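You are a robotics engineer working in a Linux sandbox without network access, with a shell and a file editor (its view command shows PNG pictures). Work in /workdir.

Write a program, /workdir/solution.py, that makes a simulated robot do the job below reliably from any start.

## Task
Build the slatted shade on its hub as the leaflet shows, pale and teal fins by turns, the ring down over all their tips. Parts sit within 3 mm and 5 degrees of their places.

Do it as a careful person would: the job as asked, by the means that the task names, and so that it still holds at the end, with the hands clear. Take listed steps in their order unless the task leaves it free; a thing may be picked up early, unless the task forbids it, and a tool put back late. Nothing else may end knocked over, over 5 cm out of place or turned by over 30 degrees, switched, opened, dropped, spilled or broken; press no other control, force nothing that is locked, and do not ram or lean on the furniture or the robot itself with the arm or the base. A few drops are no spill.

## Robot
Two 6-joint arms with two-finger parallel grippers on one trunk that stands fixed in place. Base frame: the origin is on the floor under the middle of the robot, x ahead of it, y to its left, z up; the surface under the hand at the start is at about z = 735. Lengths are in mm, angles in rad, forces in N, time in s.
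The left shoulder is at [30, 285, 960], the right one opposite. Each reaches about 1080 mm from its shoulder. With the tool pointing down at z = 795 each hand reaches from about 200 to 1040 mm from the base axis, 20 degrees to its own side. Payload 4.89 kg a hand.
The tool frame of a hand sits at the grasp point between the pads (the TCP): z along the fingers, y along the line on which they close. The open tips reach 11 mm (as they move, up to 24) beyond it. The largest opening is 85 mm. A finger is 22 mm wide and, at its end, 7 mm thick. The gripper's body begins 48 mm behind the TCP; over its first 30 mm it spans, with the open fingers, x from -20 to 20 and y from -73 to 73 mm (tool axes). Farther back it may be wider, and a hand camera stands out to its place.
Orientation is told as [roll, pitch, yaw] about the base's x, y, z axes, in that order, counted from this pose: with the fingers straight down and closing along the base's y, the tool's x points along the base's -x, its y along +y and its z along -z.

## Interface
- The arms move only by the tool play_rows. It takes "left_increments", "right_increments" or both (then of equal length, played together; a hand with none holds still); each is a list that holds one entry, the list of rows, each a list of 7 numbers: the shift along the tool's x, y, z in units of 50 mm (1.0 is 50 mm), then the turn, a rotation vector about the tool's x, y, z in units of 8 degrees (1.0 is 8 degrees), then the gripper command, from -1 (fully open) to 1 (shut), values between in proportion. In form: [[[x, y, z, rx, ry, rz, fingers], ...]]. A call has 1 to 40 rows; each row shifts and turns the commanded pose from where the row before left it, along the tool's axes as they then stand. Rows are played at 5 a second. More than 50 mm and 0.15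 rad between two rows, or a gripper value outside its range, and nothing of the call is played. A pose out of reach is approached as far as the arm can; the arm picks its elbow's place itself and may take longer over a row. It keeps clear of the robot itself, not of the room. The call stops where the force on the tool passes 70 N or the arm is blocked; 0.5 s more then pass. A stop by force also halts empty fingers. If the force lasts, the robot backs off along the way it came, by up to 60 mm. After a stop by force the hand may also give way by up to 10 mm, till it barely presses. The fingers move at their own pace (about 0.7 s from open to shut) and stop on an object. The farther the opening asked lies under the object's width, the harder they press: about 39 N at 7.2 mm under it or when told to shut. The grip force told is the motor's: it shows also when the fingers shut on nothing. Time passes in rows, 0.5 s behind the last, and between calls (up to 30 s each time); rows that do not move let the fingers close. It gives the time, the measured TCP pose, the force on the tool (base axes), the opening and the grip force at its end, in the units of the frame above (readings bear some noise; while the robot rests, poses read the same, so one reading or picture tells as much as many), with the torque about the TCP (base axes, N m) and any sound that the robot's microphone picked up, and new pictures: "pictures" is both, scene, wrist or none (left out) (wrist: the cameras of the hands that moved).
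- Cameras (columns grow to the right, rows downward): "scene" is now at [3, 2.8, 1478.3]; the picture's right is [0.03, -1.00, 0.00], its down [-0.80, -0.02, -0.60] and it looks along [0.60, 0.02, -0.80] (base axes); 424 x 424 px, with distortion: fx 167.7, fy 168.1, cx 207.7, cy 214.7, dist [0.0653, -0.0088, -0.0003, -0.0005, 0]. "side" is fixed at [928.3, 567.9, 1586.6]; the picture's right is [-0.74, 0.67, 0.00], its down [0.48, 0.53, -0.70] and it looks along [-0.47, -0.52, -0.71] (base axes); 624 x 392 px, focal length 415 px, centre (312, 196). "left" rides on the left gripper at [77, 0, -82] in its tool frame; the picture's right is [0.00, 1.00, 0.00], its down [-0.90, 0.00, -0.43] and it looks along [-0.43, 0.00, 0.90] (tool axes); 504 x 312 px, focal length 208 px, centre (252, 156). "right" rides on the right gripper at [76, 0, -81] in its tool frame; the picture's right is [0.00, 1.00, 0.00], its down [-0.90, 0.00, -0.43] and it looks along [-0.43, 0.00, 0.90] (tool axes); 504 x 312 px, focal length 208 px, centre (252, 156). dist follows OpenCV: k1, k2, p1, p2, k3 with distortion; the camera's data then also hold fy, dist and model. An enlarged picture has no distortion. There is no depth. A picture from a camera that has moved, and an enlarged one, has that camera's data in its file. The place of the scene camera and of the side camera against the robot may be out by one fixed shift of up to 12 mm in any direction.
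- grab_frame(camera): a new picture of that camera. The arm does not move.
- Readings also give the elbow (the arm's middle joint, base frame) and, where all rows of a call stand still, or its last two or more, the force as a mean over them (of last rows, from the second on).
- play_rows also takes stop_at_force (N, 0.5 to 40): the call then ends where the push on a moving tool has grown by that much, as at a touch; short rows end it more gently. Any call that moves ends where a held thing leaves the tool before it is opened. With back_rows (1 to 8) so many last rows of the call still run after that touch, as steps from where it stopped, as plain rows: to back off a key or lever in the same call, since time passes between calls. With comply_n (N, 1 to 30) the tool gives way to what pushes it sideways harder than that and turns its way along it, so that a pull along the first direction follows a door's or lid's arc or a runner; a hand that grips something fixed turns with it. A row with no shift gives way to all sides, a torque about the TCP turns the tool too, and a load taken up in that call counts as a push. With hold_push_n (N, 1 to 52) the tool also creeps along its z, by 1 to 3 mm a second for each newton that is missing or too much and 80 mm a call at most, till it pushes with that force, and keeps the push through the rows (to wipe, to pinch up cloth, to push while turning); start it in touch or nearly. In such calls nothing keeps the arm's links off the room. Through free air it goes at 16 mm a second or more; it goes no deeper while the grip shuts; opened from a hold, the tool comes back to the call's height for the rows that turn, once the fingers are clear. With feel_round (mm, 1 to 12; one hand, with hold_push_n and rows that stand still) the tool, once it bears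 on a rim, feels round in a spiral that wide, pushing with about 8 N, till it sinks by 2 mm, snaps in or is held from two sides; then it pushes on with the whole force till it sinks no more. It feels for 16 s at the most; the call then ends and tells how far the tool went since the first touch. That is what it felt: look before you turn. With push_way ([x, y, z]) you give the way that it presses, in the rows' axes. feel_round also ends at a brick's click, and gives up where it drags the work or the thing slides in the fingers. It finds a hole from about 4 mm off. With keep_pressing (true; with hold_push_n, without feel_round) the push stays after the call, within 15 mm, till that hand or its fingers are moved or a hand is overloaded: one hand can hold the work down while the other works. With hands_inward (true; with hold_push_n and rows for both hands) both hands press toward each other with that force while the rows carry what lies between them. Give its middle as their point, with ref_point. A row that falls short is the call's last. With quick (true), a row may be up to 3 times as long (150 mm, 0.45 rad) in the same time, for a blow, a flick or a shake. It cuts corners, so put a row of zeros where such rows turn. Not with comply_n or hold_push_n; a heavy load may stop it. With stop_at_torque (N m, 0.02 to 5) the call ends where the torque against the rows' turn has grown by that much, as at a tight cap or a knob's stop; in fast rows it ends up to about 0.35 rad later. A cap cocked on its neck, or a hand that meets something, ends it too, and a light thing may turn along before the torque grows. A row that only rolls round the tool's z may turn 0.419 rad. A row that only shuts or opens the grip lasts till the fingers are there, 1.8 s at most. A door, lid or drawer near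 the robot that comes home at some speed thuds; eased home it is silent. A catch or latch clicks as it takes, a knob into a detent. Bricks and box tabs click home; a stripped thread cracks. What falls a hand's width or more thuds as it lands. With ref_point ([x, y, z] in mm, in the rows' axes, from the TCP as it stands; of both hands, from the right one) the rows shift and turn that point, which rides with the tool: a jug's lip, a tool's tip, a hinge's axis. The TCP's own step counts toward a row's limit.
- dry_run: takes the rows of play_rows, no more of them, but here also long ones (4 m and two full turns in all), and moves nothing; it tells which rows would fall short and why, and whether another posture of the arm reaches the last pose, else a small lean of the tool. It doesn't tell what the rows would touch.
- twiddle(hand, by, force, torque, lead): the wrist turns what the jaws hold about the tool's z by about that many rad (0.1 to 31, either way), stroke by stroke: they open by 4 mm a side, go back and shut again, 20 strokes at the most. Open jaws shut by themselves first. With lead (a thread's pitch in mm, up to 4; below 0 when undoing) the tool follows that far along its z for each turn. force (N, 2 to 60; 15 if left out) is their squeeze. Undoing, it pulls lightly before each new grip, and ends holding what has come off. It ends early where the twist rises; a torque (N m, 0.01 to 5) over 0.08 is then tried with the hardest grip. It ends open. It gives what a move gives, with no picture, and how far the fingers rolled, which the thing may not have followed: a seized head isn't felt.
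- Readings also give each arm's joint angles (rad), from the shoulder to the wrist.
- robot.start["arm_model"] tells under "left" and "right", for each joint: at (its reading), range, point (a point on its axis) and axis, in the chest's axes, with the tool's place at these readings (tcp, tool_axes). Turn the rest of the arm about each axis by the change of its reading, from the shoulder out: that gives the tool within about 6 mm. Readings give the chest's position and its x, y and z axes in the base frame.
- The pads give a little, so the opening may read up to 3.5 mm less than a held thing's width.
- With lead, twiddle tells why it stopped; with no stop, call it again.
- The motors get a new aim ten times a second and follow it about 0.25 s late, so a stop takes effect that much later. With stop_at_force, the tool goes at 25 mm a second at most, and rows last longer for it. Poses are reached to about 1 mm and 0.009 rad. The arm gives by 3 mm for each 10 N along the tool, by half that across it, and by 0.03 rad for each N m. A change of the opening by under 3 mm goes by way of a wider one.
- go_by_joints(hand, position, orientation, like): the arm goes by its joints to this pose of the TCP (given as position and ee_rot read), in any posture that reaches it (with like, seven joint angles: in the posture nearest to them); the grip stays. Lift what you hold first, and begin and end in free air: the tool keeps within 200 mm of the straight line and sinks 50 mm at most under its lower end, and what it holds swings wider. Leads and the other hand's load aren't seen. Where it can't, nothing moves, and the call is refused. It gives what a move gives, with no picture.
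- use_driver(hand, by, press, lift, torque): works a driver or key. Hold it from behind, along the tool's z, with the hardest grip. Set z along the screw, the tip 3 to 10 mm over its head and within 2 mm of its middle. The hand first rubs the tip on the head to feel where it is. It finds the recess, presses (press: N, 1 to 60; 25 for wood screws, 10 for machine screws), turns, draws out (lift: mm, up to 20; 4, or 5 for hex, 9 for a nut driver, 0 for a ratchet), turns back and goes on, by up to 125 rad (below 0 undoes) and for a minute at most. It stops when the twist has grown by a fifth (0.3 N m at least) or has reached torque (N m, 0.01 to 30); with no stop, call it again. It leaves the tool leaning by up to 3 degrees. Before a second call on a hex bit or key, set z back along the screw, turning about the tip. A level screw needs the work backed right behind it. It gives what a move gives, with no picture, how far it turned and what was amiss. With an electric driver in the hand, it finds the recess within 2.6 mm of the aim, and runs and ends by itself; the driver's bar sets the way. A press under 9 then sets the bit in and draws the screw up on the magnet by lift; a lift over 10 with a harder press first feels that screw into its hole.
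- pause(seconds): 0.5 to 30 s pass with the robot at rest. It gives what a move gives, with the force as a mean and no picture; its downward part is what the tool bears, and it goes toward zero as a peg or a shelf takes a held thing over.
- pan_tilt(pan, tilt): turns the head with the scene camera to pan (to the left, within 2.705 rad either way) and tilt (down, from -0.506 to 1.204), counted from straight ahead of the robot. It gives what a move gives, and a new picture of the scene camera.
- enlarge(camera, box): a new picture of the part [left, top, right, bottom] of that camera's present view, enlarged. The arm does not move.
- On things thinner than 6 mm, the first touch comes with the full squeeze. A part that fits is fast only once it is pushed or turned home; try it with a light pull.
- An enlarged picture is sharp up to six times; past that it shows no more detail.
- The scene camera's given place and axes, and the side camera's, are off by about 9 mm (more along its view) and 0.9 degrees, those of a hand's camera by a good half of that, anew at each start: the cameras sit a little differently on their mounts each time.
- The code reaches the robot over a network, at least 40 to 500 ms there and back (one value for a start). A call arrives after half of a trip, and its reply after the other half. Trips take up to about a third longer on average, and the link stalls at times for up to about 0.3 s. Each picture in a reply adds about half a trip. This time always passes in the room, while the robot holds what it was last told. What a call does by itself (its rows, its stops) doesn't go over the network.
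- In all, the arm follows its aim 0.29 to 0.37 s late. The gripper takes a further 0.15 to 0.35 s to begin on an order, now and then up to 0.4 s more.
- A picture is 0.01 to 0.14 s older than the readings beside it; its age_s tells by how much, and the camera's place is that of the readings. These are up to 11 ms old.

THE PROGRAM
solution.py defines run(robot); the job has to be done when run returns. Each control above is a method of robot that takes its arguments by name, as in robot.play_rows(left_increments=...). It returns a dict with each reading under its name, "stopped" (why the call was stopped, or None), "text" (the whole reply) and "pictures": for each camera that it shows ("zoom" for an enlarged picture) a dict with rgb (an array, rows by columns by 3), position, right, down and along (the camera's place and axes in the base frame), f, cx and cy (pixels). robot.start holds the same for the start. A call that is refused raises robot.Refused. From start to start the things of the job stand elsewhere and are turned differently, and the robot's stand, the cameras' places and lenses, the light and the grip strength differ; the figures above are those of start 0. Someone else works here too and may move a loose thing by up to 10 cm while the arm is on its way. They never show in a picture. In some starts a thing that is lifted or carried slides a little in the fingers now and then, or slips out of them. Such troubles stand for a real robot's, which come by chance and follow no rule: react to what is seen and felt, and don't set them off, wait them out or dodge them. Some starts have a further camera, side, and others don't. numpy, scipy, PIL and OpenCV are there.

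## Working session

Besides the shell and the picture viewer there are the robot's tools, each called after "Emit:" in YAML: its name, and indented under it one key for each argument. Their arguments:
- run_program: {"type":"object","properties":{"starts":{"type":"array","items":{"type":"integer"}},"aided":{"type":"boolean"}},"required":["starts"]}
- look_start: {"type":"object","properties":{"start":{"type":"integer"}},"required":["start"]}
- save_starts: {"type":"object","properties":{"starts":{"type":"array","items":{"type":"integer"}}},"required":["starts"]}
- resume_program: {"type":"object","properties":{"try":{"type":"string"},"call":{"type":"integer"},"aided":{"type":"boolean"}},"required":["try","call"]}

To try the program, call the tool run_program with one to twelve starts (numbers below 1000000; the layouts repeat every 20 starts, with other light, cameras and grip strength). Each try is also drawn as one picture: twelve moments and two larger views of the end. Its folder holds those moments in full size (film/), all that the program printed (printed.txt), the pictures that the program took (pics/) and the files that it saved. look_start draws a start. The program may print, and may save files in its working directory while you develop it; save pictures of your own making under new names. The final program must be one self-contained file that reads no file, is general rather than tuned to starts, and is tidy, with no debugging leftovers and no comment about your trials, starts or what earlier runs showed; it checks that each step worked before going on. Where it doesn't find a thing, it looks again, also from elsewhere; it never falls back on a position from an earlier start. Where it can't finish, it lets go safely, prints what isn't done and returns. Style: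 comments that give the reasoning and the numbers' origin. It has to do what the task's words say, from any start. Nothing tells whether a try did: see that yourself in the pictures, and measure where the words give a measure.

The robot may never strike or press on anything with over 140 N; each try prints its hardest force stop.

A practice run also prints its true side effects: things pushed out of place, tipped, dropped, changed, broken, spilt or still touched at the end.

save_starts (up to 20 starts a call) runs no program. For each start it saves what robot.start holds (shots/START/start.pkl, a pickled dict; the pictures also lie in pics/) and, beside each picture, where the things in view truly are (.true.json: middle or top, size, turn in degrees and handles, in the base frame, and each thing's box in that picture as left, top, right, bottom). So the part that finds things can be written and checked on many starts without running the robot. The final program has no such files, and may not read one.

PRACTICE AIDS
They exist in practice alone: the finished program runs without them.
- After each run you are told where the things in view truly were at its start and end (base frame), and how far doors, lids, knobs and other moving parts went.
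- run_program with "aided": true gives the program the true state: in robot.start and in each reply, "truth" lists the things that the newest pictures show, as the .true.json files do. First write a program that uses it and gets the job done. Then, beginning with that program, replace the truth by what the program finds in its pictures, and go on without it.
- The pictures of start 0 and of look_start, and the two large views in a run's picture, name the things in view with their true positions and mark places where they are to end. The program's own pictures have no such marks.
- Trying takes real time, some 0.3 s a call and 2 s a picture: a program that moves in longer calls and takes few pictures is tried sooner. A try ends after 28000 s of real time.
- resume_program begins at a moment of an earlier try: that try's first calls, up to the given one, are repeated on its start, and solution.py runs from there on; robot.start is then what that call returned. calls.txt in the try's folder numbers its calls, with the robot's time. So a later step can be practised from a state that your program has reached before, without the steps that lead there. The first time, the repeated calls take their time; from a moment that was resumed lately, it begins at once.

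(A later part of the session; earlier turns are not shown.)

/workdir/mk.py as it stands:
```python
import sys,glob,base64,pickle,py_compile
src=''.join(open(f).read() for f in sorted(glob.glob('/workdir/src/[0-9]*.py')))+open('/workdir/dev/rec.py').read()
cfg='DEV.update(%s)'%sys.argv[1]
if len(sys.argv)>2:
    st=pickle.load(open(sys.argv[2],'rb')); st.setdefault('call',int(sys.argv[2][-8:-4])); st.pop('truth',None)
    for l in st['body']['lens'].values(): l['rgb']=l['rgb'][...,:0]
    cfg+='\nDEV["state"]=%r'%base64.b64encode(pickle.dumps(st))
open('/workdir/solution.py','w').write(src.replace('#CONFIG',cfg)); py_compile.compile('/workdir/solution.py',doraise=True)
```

```bash
cd /workdir; ls; ls src dev; wc -l src/*; cat mk.sh
```

```text
__pycache__
dev
lay.py
lay.txt
m.py
mk.py
mk.sh
mkdo.sh
old
pics
runs
shots
solution.py
src
start0
dev:
arm.py
cal.py
common.py
eng.py
ex1.py
ex2.py
ex3.py
ex4.py
ex5.py
f1.py
f2.py
f3.py
f4.py
fix0_left.npy
fix0_right.npy
g1.py
g2.py
g3.py
h1.py
h2.py
h3.py
h4.py
h5.py
h6.py
h7.py
h8.py
h9.py
kin.py
lib0.py
ortho.py
pic.py
plan.py
rec.py
stand.py
sum.py
sv.py
t1.py
t2.py
t3.py

src:
10_head.py
20_shapes.py
25_parts.py
30_vision.py
35_locate.py
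40_robot.py
50_job.py
  113 src/10_head.py
  217 src/20_shapes.py
   96 src/25_parts.py
  204 src/30_vision.py
   33 src/35_locate.py
  166 src/40_robot.py
  752 src/50_job.py
 1581 total
python3 /workdir/mk.py "$@"
```

```bash
cd /workdir; cat mk.py; cat src/10_head.py src/20_shapes.py
```

```text
import sys,glob,base64,pickle,py_compile
src=''.join(open(f).read() for f in sorted(glob.glob('/workdir/src/[0-9]*.py')))+open('/workdir/dev/rec.py').read()
cfg='DEV.update(%s)'%sys.argv[1]
if len(sys.argv)>2:
    st=pickle.load(open(sys.argv[2],'rb')); st.setdefault('call',int(sys.argv[2][-8:-4])); st.pop('truth',None)
    for l in st['body']['lens'].values(): l['rgb']=l['rgb'][...,:0]
    cfg+='\nDEV["state"]=%r'%base64.b64encode(pickle.dumps(st))
open('/workdir/solution.py','w').write(src.replace('#CONFIG',cfg)); py_compile.compile('/workdir/solution.py',doraise=True)
"""Builds the slatted shade in the leaflet's order: liner over the lamp, four pale fins,
four teal fins between them (bellies outward), then the ring down over the eight tips.

Every part is found by laying its known outline over the pictures. The slots leave only
some 0.4 mm of play, so the hand cameras are first calibrated on the hub, and each part
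is measured again in the hand before it is set down.

Lengths are in mm, forces in N. A pose is a 4 x 4 matrix in the base frame.
"""
import itertools
from collections import namedtuple
from contextlib import suppress
from functools import partial

import cv2
import numpy as np
from scipy.ndimage import gaussian_filter1d
from scipy.optimize import least_squares
from scipy.spatial import ConvexHull
from scipy.spatial.transform import Rotation

# The kit, measured in close-ups with a calibrated hand camera.
TABLE = 735.0                       # as told; the hub's measured top refines it
HUB_RADIUS, HUB_THICK = 82.0, 22.0
HUB_SLOT = (56.0, 20.3, 6.1)        # radius of a slot's middle, its length and width as seen
LAMP_RADIUS, LAMP_HIGH = 26.0, 9.0
RING_RADIUS, RING_HOLE, RING_THICK = 66.0, 33.0, 8.0
RING_SLOT = (49.0, 14.8, 6.6)
RING_REST, RACK_TOP = 29.0, 24.0    # over the table: the ring's top on its rails, a rack's top
RACK_PITCH = 64.0
LINER_RADIUS, LINER_BORE, LINER_HIGH = 29.5, 27.3, 105.0
BOARD_THICK = 9.0
FIN_THICK, FIN_HIGH, FIN_TAB = 5.8, 124.0, 12.7     # FIN_HIGH: from shoulder to shoulder
FIN_FOOT, FIN_TIP = (-9.8, 9.8), (-13.7, -0.3)      # the tabs' spans, outward from the foot's middle

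HANDS = ("left", "right")
SIDE = {"left": 1.0, "right": -1.0}
OPEN = 85.0


class Trouble(Exception):
    """A step could not be done or confirmed."""


class Slipped(Exception):
    """The held part has left the fingers."""


# ---------------------------------------------------------------- poses

def shift(x=0.0, y=0.0, z=0.0):
    pose = np.eye(4)
    pose[:3, 3] = x, y, z
    return pose


def turn(roll=0.0, pitch=0.0, yaw=0.0):
    """A turn in degrees about the fixed x, y and z axes, in that order."""
    pose = np.eye(4)
    pose[:3, :3] = Rotation.from_euler("xyz", [roll, pitch, yaw], degrees=True).as_matrix()
    return pose


def twist(six):
    """The pose given by a shift and a rotation vector."""
    pose = shift(*six[:3])
    pose[:3, :3] = cv2.Rodrigues(np.asarray(six[3:], float))[0]
    return pose


def lean(degrees, toward):
    """Tips the z axis toward a heading, without spinning about it."""
    return turn(yaw=toward) @ turn(pitch=degrees) @ turn(yaw=-toward)


def untwist(pose):
    return np.r_[pose[:3, 3], Rotation.from_matrix(pose[:3, :3]).as_rotvec()]


def carry(pose, points):
    return np.asarray(points, float) @ pose[:3, :3].T + pose[:3, 3]


def unit(vectors):
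    return vectors / np.maximum(np.linalg.norm(vectors, axis=-1, keepdims=True), 1e-9)


def wrap(degrees, period=360.0):
    return (degrees + period / 2) % period - period / 2


def yaw_of(pose):
    return np.degrees(np.arctan2(pose[1, 0], pose[0, 0]))


def tilt_of(pose):
    return np.degrees(np.arccos(np.clip(pose[2, 2], -1, 1)))


def gap(a, b):
    """How far two poses lie apart, in mm and degrees."""
    six = untwist(inv(a) @ b)
    return np.linalg.norm(six[:3]), np.degrees(np.linalg.norm(six[3:]))


inv = np.linalg.inv
DOWN = np.diag([-1.0, 1.0, -1.0, 1.0])      # the tool's axes with the fingers straight down


def tool_at(place, yaw=0.0, pitch=0.0, roll=0.0):
    return shift(*place) @ turn(roll, pitch, yaw) @ DOWN


# ---------------------------------------------------------------- the parts' shapes
# A shape's edges(eye) gives the marks that show from a place in its own frame, one row
# each: a point on an edge, the edge's direction, the way across it, and whether the far
# side of that way is known to be the brighter one (1) or not (0).
# Its pieces are convex sets of points, which serve to tell what it hides.

def marks(points, along, across, brighter=0.0):
    points = np.atleast_2d(points).astype(float)
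    return np.c_[points, np.broadcast_to(along, points.shape),
                 np.broadcast_to(across, points.shape), np.full(len(points), brighter)]


def moved(pose, rows):
    axes = pose[:3, :3].T
    return np.c_[carry(pose, rows[:, :3]), rows[:, 3:6] @ axes, rows[:, 6:9] @ axes, rows[:, 9]]


def circle(radius, z, count):
    angle = np.arange(count) * 2 * np.pi / count
    out = np.c_[np.cos(angle), np.sin(angle), np.zeros(count)]
    return marks(radius * out + [0, 0, z], np.cross([0, 0, 1], out), out)


def box(xs, ys, zs):
    return np.array([(x, y, z) for x in xs for y in ys for z in zs], float)


def drum(radius, low, high):
    return np.vstack([circle(radius, z, 16)[:, :3] for z in (low, high)])


def slot_marks(radius, length, width, slots=range(8)):
    """Slots are darker than the wood round them."""
    one = []
    for side in (-1, 1):
        sides = box(radius + length * np.linspace(-0.36, 0.36, 6), [side * width / 2], [0])
        ends = box([radius + side * length / 2], width * np.array([-0.2, 0, 0.2]), [0])
        one += [marks(sides, (1, 0, 0), (0, side, 0), 1), marks(ends, (0, 1, 0), (side, 0, 0), 1)]
    return np.vstack([np.zeros((0, 10))] + [moved(turn(yaw=45 * k), np.vstack(one)) for k in slots])


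class Hub:
    """Origin in the middle of its top face, x along slot 0."""
    pieces = [drum(HUB_RADIUS, -HUB_THICK, 0), drum(LAMP_RADIUS, 0, LAMP_HIGH)]

    def __init__(self, empty_slots=range(8)):
        self.slots = slot_marks(*HUB_SLOT, empty_slots)

    def edges(self, eye):
        # Where the side wall shows, its two edges are too easily mistaken for each other.
        rim = circle(HUB_RADIUS, 0, 96)
        return np.vstack([self.slots, rim[rim[:, 6:9] @ eye < HUB_RADIUS]])


class Ring:
    """Origin in the middle of its top face, x along a slot."""
    pieces = [np.vstack([carry(turn(yaw=a), box([RING_HOLE, RING_RADIUS], [0], [-RING_THICK, 0]))
                         for a in (start, start + 30)]) for start in range(0, 360, 30)]

    def __init__(self, slots=True):
        self.rows = np.vstack([slot_marks(*RING_SLOT, range(8) if slots else []),
                               circle(RING_RADIUS, 0, 72), circle(RING_HOLE, 0, 36)])

    def edges(self, eye):
        return self.rows


class Liner:
    """Origin in the middle of its foot, z along the tube."""
    pieces = [drum(LINER_RADIUS, z, z + LINER_HIGH / 3) for z in np.arange(3) * LINER_HIGH / 3]

    def edges(self, eye):
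        top, foot, bore = (circle(r, z, 40) for r, z in (
            (LINER_RADIUS, LINER_HIGH), (LINER_RADIUS, 0), (LINER_BORE, LINER_HIGH)))
        facing = top[:, 6:9] @ eye > LINER_RADIUS
        rows = [top[~facing], foot[facing]]
        if eye[2] > LINER_HIGH:
            rows.append(bore[facing])
        distance = np.hypot(*eye[:2])
        if distance > LINER_RADIUS:
            for side in (-1, 1):                # the two lines where the sight grazes the wall
                angle = np.arctan2(eye[1], eye[0]) + side * np.arccos(LINER_RADIUS / distance)
                out = np.array([np.cos(angle), np.sin(angle), 0])
                heights = box([0], [0], np.linspace(4, LINER_HIGH - 4, 20))
                rows.append(marks(LINER_RADIUS * out + heights, (0, 0, 1), out))
        return np.vstack(rows)


def fin_sides(share):
    """The hollow and the bulging edge at a share of the height: both are parabolas."""
    bow = 4 * share * (1 - share)
    return -14.3 - 3.6 * share + 19.3 * bow, 23.8 - 15.8 * share + 24.7 * bow


class Fin:
    """Origin at the root of the foot tab, x toward the belly, z up."""
    _faces = (-FIN_THICK / 2, FIN_THICK / 2)
    pieces = [np.vstack([box(fin_sides(s), (-3, 3), [s * FIN_HIGH]) for s in (low, low + 1 / 6)])
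              for low in np.arange(6) / 6] + [box(FIN_TIP, _faces, (FIN_HIGH, FIN_HIGH + FIN_TAB))]

    def __init__(self, foot_shows):
        share = np.linspace(0, 1, 25)
        hollow, belly = (np.c_[side, share * FIN_HIGH] for side in fin_sides(share))
        top = FIN_HIGH + FIN_TAB
        corners = np.vstack([
            [(FIN_FOOT[0], 0), (FIN_FOOT[0], -FIN_TAB), (FIN_FOOT[1], -FIN_TAB), (FIN_FOOT[1], 0)],
            belly, [(FIN_TIP[1], FIN_HIGH), (FIN_TIP[1], top), (FIN_TIP[0], top), (FIN_TIP[0], FIN_HIGH)],
            hollow[::-1]])
        corners = np.insert(corners, 1, 0, axis=1)
        rows = []
        for a, b in zip(corners, np.roll(corners, -1, axis=0)):
            count = 1 if np.linalg.norm(b - a) < 7.5 else 4
            along = unit(b - a)
            rows.append(marks(np.linspace(a, b, count + 2)[1:-1], along, np.cross([0, 1, 0], along)))
        self.rows = np.vstack(rows)
        if not foot_shows:
            self.rows = self.rows[self.rows[:, 2] > 1]

    def edges(self, eye):
        # An edge is part of the silhouette where just one of its two faces looks at the eye.
        rows = []
        for y in self._faces:
            face = self.rows.copy()
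            face[:, 1] = y
            narrow_shows = ((eye - face[:, :3]) * face[:, 6:9]).sum(1) > 0
            rows.append(face[narrow_shows != ((eye[1] - y) * y > 0)])
        return np.vstack(rows)


class Group:
    """Shapes that keep their places to each other, as (shape, pose) pairs."""

    def __init__(self, members):
        self.members = members

    def edges(self, eye):
        return np.vstack([moved(pose, shape.edges(carry(inv(pose), eye))) for shape, pose in self.members])


RING, LINER, STANDING_FIN, FREE_FIN = Ring(), Liner(), Fin(False), Fin(True)


def placed(shape, pose):
    return [carry(pose, piece) for piece in shape.pieces]


def board_pieces(rails):
    """A parts board in the frame of its rack: the plate, the rack's bar, and the ring's rails."""
    top = BOARD_THICK - RACK_TOP
    pieces = [box((-61, 229), (-135, 135), (-RACK_TOP, top)), box((-29, 29), (-119, 119), (top, 0))]
    return pieces + [box((79, 209), (32.5 * side, 40 * side), (top, -3)) for side in (-1, 1) if rails]


def tip_reach(opening):
    """How far the finger tips reach beyond the TCP: they swing from 24 (shut) to 11 (open)."""
    return 24.0 - 13.0 * (opening / OPEN) ** 2.5


def gripper_pieces(tool, opening):
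    """The body, and each finger's pad, back and link, from the given sizes.

    The pads count as 2 shorter: their corners are round, and they may brush what a part lies on.
    """
    tip, half, knuckles = tip_reach(opening), opening / 2, 64 + 9 * opening / OPEN
    pieces = [box((-20, 20), (-knuckles, knuckles), (-90, -48))]
    for side in (-1, 1):
        pieces += [box((-11.5, 11.5), (side * half, side * (half + 8)), (tip - 39, tip - 2)),
                   box((-8, 8), (side * (half + 8), side * (half + 15)), (tip - 39, tip - 8)),
                   box((-20, 20), (side * half, side * (half + 30)), (-48, tip - 39))]
    return [carry(tool, piece) for piece in pieces]


def hand_pieces(tool, opening):
    """The gripper with its camera and the wrist behind it, with some room to spare."""
    behind = [box((20, 105), (-28, 28), (-120, -58)), drum(48, -140, -78), drum(55, -300, -140)]
    return gripper_pieces(tool, opening) + [carry(tool, piece) for piece in behind]


def apart(pieces, others, axes):
    """The least gap between two sets of pieces, each pair's taken along the best of these axes."""
    spans = [[((piece @ axes).min(0), (piece @ axes).max(0)) for piece in group] for group in (pieces, others)]
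    return min(np.maximum(a[0] - b[1], b[0] - a[1]).max() for a, b in itertools.product(*spans))


class Ground:
    """How high the known things stand over each square millimetre of the table."""
    SIZE = 2000
    CORNER = np.array([-400, -SIZE / 2, 0])
    PLENTY = 25.0

    def __init__(self, table, pieces):
        heights = np.full((self.SIZE, self.SIZE), table, np.float32)
        for piece in sorted(pieces, key=lambda p: p[:, 2].max()):
            cv2.fillConvexPoly(heights, self.footprint(piece), float(piece[:, 2].max()))
        self.heights = cv2.dilate(heights, np.ones((4, 4), np.uint8))       # for the errors of sight and arm

    def footprint(self, piece):
        pixels = np.clip((piece - self.CORNER)[:, :2], 0, self.SIZE - 1)
        return cv2.convexHull(np.rint(pixels).astype(np.int32))

    def room(self, pieces):
        """How far, up to PLENTY, the pieces could sink before one of them met something."""
        room = self.PLENTY
        for piece in pieces:
            hull = self.footprint(piece)
            x, y, wide, high = cv2.boundingRect(hull)
            under = cv2.fillConvexPoly(np.zeros((high, wide), np.uint8), hull - np.int32([x, y]), 1)
            heights = self.heights[y:y + high, x:x + wide]
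            rows, columns = np.nonzero(under & (heights > piece[:, 2].min() - room))
            if len(rows):       # a convex piece's underside is the highest of its downward faces
                faces = ConvexHull(piece - self.CORNER - (x, y, 0)).equations
                a, b, c, d = faces[faces[:, 2] < -0.1].T[:, :, None]
                underside = np.maximum(((a * columns + b * rows + d) / -c).max(0), piece[:, 2].min())
                room = min(room, (underside - heights[rows, columns]).min())
        return room
```

```bash
cd /workdir; cat src/25_parts.py src/30_vision.py src/35_locate.py
```

```text
# ---------------------------------------------------------------- how the parts lie and are held

# pose: the tool's, in the part's frame. width: what the pads close on. spare: how much less
# deep the tips may go. passes: how often the part must change hands before it can be set on the hub.
Grip = namedtuple("Grip", "pose width spare passes")
# lies: the ways to lie level, to be propped on something low, and to lean on something tall.
# twins: turns that leave it the same. lead: how far above its seat it enters its joint, with
# its point `nose`. press: the push that shows it to be home.
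Part = namedtuple("Part", "name shape middle grips lies twins lead nose press")


def grips_at(tips, into, across, width, spare, passes):
    """The tips end at `tips`, point along `into` and close along `across`; both ways round."""
    grips = []
    for side in (1, -1):
        pose, z, y = np.eye(4), unit(np.array(into, float)), side * unit(np.array(across, float))
        pose[:3] = np.c_[np.cross(y, z), y, z, tips - tip_reach(width) * z]
        grips.append(Grip(pose, width, spare, passes))
    return grips


def lying(shape, middle, turns):
    """For each turn, the pose with the shape's middle over the origin and its lowest point on it."""
    poses = [pose @ shift(*-np.array(middle)) for pose in turns]
    return [shift(z=-carry(pose, np.vstack(shape.pieces))[:, 2].min()) @ pose for pose in poses]


def long_ways(rises, spins, yaw_step):
    """Turns of a long thing: its z axis rises over the level, and it is spun about that axis."""
    return [turn(pitch=90 - rise, yaw=yaw) @ turn(yaw=spin)
            for rise in rises for spin in spins for yaw in np.arange(0, 360, yaw_step)]


def fin_part():
    middle = (13.5, 0, 58)      # the outline's centroid
    # The last grip is on the neck, nearly over the centroid, so that the weight does not turn it.
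    grips = grips_at((12, 0, 79), (0, 0, -1), (0, 1, 0), FIN_THICK, 10, 0)
    outline = np.vstack([box(fin_sides(s), [0], [s * FIN_HIGH]) for s in np.linspace(0, 1, 125)])
    for share, slant in itertools.product(np.arange(0.08, 0.95, 0.08), (0, -20, 20, -40, 40)):
        slope = (np.mean(fin_sides(share + 0.01)) - np.mean(fin_sides(share - 0.01))) / (0.02 * FIN_HIGH)
        # A frame on the fin's midline: x square to its edges, z along them.
        there = shift(np.mean(fin_sides(share)), 0, share * FIN_HIGH) @ turn(pitch=np.degrees(np.arctan(slope)))
        # Flat pads, 22 wide, bridge the hollow and meet the tapering edges with their corners.
        across, _, along = carry(inv(there), outline).T
        hollow, belly = across[abs(along) < 11].min(), across[abs(along) < 11].max()
        there, width = there @ shift((hollow + belly) / 2), belly - hollow
        passes = 1 if share < 0.5 else 2        # 2: the fingers cover the neck
        for side in (1, -1):
            by_faces = grips_at((12 * side, 0, 0), (side, 0, 0), (0, 1, 0), FIN_THICK, 12, passes)
            grips += [grip._replace(pose=there @ turn(pitch=slant) @ grip.pose) for grip in by_faces]
            # On a propped fin, a hand that stays more upright reaches deeper on both sides.
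            for upright in (0, -7, 7):
                spare = 6.3 - width / 2 * np.sin(np.radians(abs(upright)))
                by_edges = grips_at((0, 9 * side, 0), (0, side, 0), (1, 0, 0), width, spare, passes)
                grips += [grip._replace(pose=there @ turn(roll=slant, yaw=upright) @ grip.pose) for grip in by_edges]
    face_or_edge = (90, -90, 0, 180)
    lies = [lying(FREE_FIN, middle, turns) for turns in (
        long_ways([0], face_or_edge, 5), long_ways((-11, 11), face_or_edge, 6),
        long_ways((0, 22, -22, 40, -40, 58, -58, 74, 90), range(0, 360, 30), 7.5))]
    return Part("fin", FREE_FIN, middle, grips, lies, [np.eye(4)], FIN_TAB, (0, 0, -FIN_TAB), 9)


def liner_part():
    middle, width, grips = (0, 0, LINER_HIGH / 2), 2 * LINER_RADIUS, []
    for yaw in range(0, 180, 15):
        # Over the top, the pads' whole length lies on the wall; from the side, the top stays free.
        some = grips_at((0, 0, LINER_HIGH - 37), (0, 0, -1), (0, 1, 0), width, 10, 0)
        for high, slant, side in itertools.product((40, 25), (0, 0.4, -0.4), (1, -1)):
            into = unit(np.array([side, 0, slant]))
            some += grips_at((0, 0, high) + 19 * into, into, (0, 1, 0), width, 12, 1)
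        grips += [grip._replace(pose=turn(yaw=yaw) @ grip.pose) for grip in some]
    lies = [lying(LINER, middle, turns) for turns in (
        [np.eye(4)] + [lean(11, toward) for toward in range(0, 360, 45)],
        long_ways((0, 13), [0], 6), long_ways((26, 40, 54, 68), [0], 6))]
    twins = [np.eye(4), shift(z=LINER_HIGH) @ turn(roll=180)]
    return Part("liner", LINER, middle, grips, lies, twins, LAMP_HIGH, (0, 0, 0), 6)


def ring_part():
    middle, band, grips = (0, 0, -RING_THICK / 2), RING_RADIUS - RING_HOLE, []
    for yaw in np.arange(22.5, 360, 45):        # between the slots, the fingers miss the fins
        # The ring is wider than the hand: one finger goes into its hole. Its flat pad
        # bridges the curve, which makes the band seem 1.5 wider.
        some = grips_at((RING_HOLE + band / 2 - 0.75, 0, -RING_THICK - 5), (0, 0, -1), (1, 0, 0),
                        band + 1.5, 7.5, 0)
        some += grips_at((RING_RADIUS - 26, 0, middle[2]), (-1, 0, 0), (0, 0, 1), RING_THICK, 8, 1)
        grips += [grip._replace(pose=turn(yaw=yaw) @ grip.pose) for grip in some]
    spins = [turn(yaw=yaw) for yaw in range(0, 45, 5)]
    lies = [lying(RING, middle, spins)]
    for tilts in ((10, 20), range(32, 90, 12)):
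        leans = [lean(tilt, toward) for tilt in tilts for toward in range(0, 360, 15)]
        lies.append(lying(RING, middle, [tipped @ spin for tipped in leans for spin in spins[::3]]))
    twins = [np.eye(4), shift(z=-RING_THICK) @ turn(roll=180)]
    return Part("ring", RING, middle, grips, lies, twins, FIN_TAB, (0, 0, 0), 12)


# ---------------------------------------------------------------- finding shapes in pictures

def camera_pose(picture):
    pose = shift(*picture["position"])
    axes = np.array([picture["right"], picture["down"], picture["along"]]).T
    pose[:3, :3] = Rotation.from_matrix(axes).as_matrix()
    return pose


class View:
    """One undistorted picture. Its camera stands at `given`, corrected by `fix`."""
    WAYS = 12       # edge directions that the coarse search tells apart

    def __init__(self, picture, given, fix, robot_pieces):
        self.given, self.pose = given, given @ fix
        self.f = picture["f"]
        self.middle = np.array([picture["cx"], picture["cy"]]) - 0.5     # counted in pixel indices
        self.rgb = picture["rgb"].astype(np.float32)
        self.size = np.array(self.rgb.shape[1::-1])
        self.robot_pieces = robot_pieces
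        self._ways = None

    def project(self, points, pose=None):
        pose = self.pose if pose is None else pose
        local = (points - pose[:3, 3]) @ pose[:3, :3]
        return self.f * local[..., :2] / np.maximum(local[..., 2:], 1) + self.middle

    def depth(self, points):
        return (points - self.pose[:3, 3]) @ self.pose[:3, 2]

    def colour(self, pixels):
        pixels = pixels.astype(np.float32)
        return cv2.remap(self.rgb, pixels, None, cv2.INTER_LINEAR, borderMode=cv2.BORDER_REPLICATE)

    def nearest(self, pieces):
        """A depth map of the robot's and other known pieces, grown by a few pixels."""
        depths = np.full(self.rgb.shape[:2], 1e5, np.float32)
        pieces = [p for p in self.robot_pieces + list(pieces) if self.depth(p).min() > 5]
        for piece in sorted(pieces, key=lambda p: -self.depth(p).mean()):
            hull = cv2.convexHull(np.clip(self.project(piece), -2e4, 2e4).astype(np.int32))
            cv2.fillConvexPoly(depths, hull, float(self.depth(piece).mean()))
        return cv2.erode(depths, np.ones((7, 7), np.uint8))

    def shows(self, points, depths):
        pixels = np.rint(self.project(points)).astype(int)
        inside = ((pixels > 3) & (pixels < self.size - 4)).all(-1)
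        pixels = np.clip(pixels, 0, self.size - 1)
        return inside & (depths[pixels[..., 1], pixels[..., 0]] > self.depth(points) + 3)

    def outline(self, shape, pose):
        """A shape's marks in the base frame, with their pixels and their normals there."""
        rows = moved(pose, shape.edges(carry(inv(pose), self.pose[:3, 3])))
        pixels = self.project(rows[:, :3])
        along = unit(self.project(rows[:, :3] + rows[:, 3:6]) - pixels)
        normals = np.c_[-along[:, 1], along[:, 0]]
        across = self.project(rows[:, :3] + rows[:, 6:9]) - pixels
        return rows, pixels, normals * np.where((normals * across).sum(1) < 0, -1, 1)[:, None]

    def ways(self):
        """For each direction, a map of how surely an edge runs that way, less its local mean."""
        if self._ways is None:
            image = cv2.GaussianBlur(np.log(self.rgb + 40), (0, 0), 0.8)
            dx, dy = (cv2.Sobel(image, cv2.CV_32F, *order) / 8 for order in ((1, 0), (0, 1)))
            total = (dx * dx + dy * dy).sum(2) + 1e-9
            strength = total / (total + 0.04 ** 2)      # wood grain and noise stay under 0.04
            maps = []
            for angle in np.arange(self.WAYS) * np.pi / self.WAYS:
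                part = ((dx * np.cos(angle) + dy * np.sin(angle)) ** 2).sum(2) / total
                sure = cv2.GaussianBlur((strength * part ** 6).astype(np.float32), (0, 0), 1.0)
                maps.append(np.pad((sure - cv2.blur(sure, (17, 17)))[1:-1, 1:-1], 1))
            self._ways = np.array(maps)
        return self._ways

    def edge_scores(self, shape, pose, offsets, depths):
        """For each offset of the pose, how well the outline lies on edges of its own direction."""
        rows, _, normals = self.outline(shape, pose)
        way = np.rint(np.arctan2(normals[:, 1], normals[:, 0]) / np.pi * self.WAYS).astype(int) % self.WAYS
        points = carry(inv(self.pose), rows[:, :3]).T.astype(np.float32)
        offsets = (offsets @ self.pose[:3, :3]).T.astype(np.float32)
        x, y, z = points[:, None, :] + offsets[:, :, None]
        scale = np.float32(self.f) / np.maximum(z, 1)
        u, v = (np.clip(side * scale + np.float32(middle + 0.5), 0, int(size) - 1).astype(np.int32)
                for side, middle, size in zip((x, y), self.middle, self.size))
        index = v * self.size[0] + u
        return (self.ways().take(index + way * depths.size) * (depths.take(index) > z)).mean(1)

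    def edges_near(self, pixels, normals, brighter, reach):
        """The strongest edge within `reach` pixels across each mark: its offset, and if it is one."""
        steps = np.arange(-reach - 2, reach + 2.01, 0.5)
        line = pixels[:, None] + normals[:, None] * steps[:, None]
        along = np.c_[normals[:, 1], -normals[:, 0]][:, None]
        strips = np.array([self.colour(line + k * along) for k in (-1.5, 0, 1.5)])
        slopes = gaussian_filter1d(strips.mean(0), 1.5, axis=1, order=1)
        score = np.where(brighter[:, None] > 0, slopes[..., 0], np.linalg.norm(slopes, axis=2))[:, 3:-3]
        index = np.arange(len(pixels))
        best = np.clip(score.argmax(1), 1, score.shape[1] - 2)
        before, peak, after = (score[index, best + k] for k in (-1, 0, 1))
        between = np.clip(0.5 * (before - after) / np.minimum(before - 2 * peak + after, -1e-6), -1, 1)
        # A true edge changes the colour across the mark more than along it (both per half pixel).
        sideways = np.linalg.norm(strips[2] - strips[0], axis=2)[index, best + 3] / 6
        real = (peak > 1.2) & (peak >= np.maximum(before, after)) & (peak > 1.5 * sideways)
        return steps[3:-3][best] + 0.5 * between, real


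def search(shape, views, starts, span, step, hiders=(), count=3, plane=np.eye(4)):
    """Slides the shape from each pose in `starts`, by up to `span` along the plane's x and y.

    Gives the poses whose outlines lie best on edges of their direction, well apart.
    """
    tiles = [np.linspace(-s, s, 2 * int(np.ceil(s / 50)) + 1)[1::2] for s in span]
    offsets = box(*[np.arange(-s / len(t), s / len(t) + step / 2, step) for s, t in zip(span, tiles)], [0])
    offsets = offsets @ plane[:3, :3].T
    depths = [view.nearest(hiders) for view in views]
    found = []
    for tile in box(*tiles, [0]) @ plane[:3, :3].T:     # within a tile the outline keeps its look
        for start in starts:
            pose = shift(*tile) @ start
            scores = [view.edge_scores(shape, pose, offsets, depth) for view, depth in zip(views, depths)]
            score = np.mean(scores, axis=0)
            found.append((score.max(), shift(*offsets[score.argmax()]) @ pose))
    best = []
    for _, pose in sorted(found, key=lambda entry: -entry[0]):
        if len(best) < count and all(np.greater(gap(pose, other), (25, 60)).any() for other in best):
            best.append(pose)
    return best


class Match:
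    """The edges that one view shows near a shape's outline."""

    def __init__(self, view, shape, pose, depths, reach):
        rows, pixels, normals = view.outline(shape, pose)
        shown = view.shows(rows[:, :3], depths)
        self.view, self.shown, self.marks = view, int(shown.sum()), len(rows)
        self.mm = max(view.depth(rows[:, :3]).mean(), 1) / view.f       # per pixel
        offsets, real = view.edges_near(pixels, normals, rows[:, 9], np.ceil(np.clip(reach / self.mm, 2, 25)))
        keep = shown & real
        self.points = carry(inv(pose), rows[keep, :3])
        self.normals = normals[keep]
        self.pixels = pixels[keep] + self.normals * offsets[keep, None]

    def errors(self, pose, camera=None):
        """In pixels."""
        return ((self.view.project(carry(pose, self.points), camera) - self.pixels) * self.normals).sum(1)

    def agreeing(self, pose):
        return int((np.abs(self.errors(pose)) < max(1.0, 0.6 / self.mm)).sum())


# How freely a fit may move a shape along and about its own axes (mm and rad; 0 holds it).
FLAT = (30, 30, 0, 0, 0, 0.3)
FREE = (30, 30, 30, 0.3, 0.3, 0.3)
RESTING = (30, 30, 10, 0.2, 0.2, 0.3)
PINCHED = (10, 0, 10, 0, 0.2, 0)        # in the tool's axes: what flat pads leave open
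PINCHED_NARROWLY = (10, 0, 10, 0.1, 0.2, 0)     # a fin held by its edges may also tip between them


def fit(shape, views, start, freedom, reaches=(5, 3, 2, 1.5), hiders=()):
    """Draws the outline onto the nearest edges, with ever shorter reach (mm).

    Gives the pose and the share of the outline that lies on an edge there. The last count
    looks 3 mm each way, so that a wrong pose scores about a quarter by chance.
    """
    freedom, values = np.array(freedom, float), np.zeros(6)
    depths = [view.nearest(hiders) for view in views]

    def pose_of(v):
        return start @ twist(v * freedom)

    for reach in reaches:
        matches = [Match(view, shape, pose_of(values), d, reach) for view, d in zip(views, depths)]
        scale = max(0.5, 0.15 * reach / matches[0].mm)

        def errors(v):
            pixels = np.concatenate([match.errors(pose_of(v)) for match in matches]) / scale
            return np.r_[np.sign(pixels) * np.sqrt(np.log1p(pixels ** 2)), v]     # Cauchy loss
        values = least_squares(errors, values, x_scale="jac", max_nfev=25).x
    pose = pose_of(values)
    matches = [Match(view, shape, pose, d, 3) for view, d in zip(views, depths)]
    expected = sum(max(match.shown, 0.3 * match.marks) for match in matches)
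    return pose, sum(match.agreeing(pose) for match in matches) / expected


def find(shape, views, starts, span, step, freedom, hiders=(), count=2, plane=np.eye(4)):
    """A search, then a fit of the best places: gives the best pose and its share."""
    fits = [fit(shape, views, pose, freedom, hiders=hiders)
            for pose in search(shape, views, starts, span, step, hiders, count, plane)]
    return max(fits, key=lambda entry: entry[1])


def stands_at(shape, view, pose, hiders):
    """Whether the view shows the shape within a millimetre or so of the pose.

    An outline that is there scores 0.25 or more, and one laid over other things about 0.05.
    """
    near = box(*[(-1, 0, 1)] * 3)
    log('   stands', type(shape).__name__, round(float(view.edge_scores(shape, pose, near, view.nearest(hiders)).max()), 2))
    return view.edge_scores(shape, pose, near, view.nearest(hiders)).max() > 0.15


def turned(pose, yaws):
    return [pose @ turn(yaw=yaw) for yaw in yaws]


Sighting = namedtuple("Sighting", "pose share score")


def refine(part, views, pose, hiders):
    """Fits a part freely to views from several sides, turning it about its middle."""
    to_middle = shift(*part.middle)
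    centred = Group([(part.shape, inv(to_middle))])
    pose, share = fit(centred, views, pose @ to_middle, FREE, (8, 5, 3, 2, 1.5), hiders)
    scores = [view.edge_scores(centred, pose, np.zeros((1, 3)), view.nearest(hiders)) for view in views]
    return Sighting(pose @ inv(to_middle), share, np.mean(scores))


def sightings(part, views, lies, place, span, hiders):
    """The likeliest poses of a part that lies in one of these ways within `span` of a place, best first.

    One view proposes poses; each is moved along that view's line of sight till the others
    agree, for its height is unknown, and is then fitted to all.
    """
    shape, found = part.shape, []
    depths = [view.nearest(hiders) for view in views]
    for view in views:
        step = 2.3 * view.depth(place) / view.f         # an edge's map is some 2.3 pixels wide
        for pose in search(shape, [view], [shift(*place) @ lie for lie in lies], (span, span), step, hiders, 8):
            offsets = np.arange(-30, 70, 1.5)[:, None] * unit(view.pose[:3, 3] - carry(pose, part.middle))
            scores = sum(v.edge_scores(shape, pose, offsets, depth) for v, depth in zip(views, depths))
            found.append(refine(part, views, shift(*offsets[scores.argmax()]) @ pose, hiders))
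    best = []
    for seen in sorted(found, key=lambda entry: -entry.score):
        if all(np.greater(gap(seen.pose, better.pose), (25, 30)).any() for better in best):
            best.append(seen)
    return best
```

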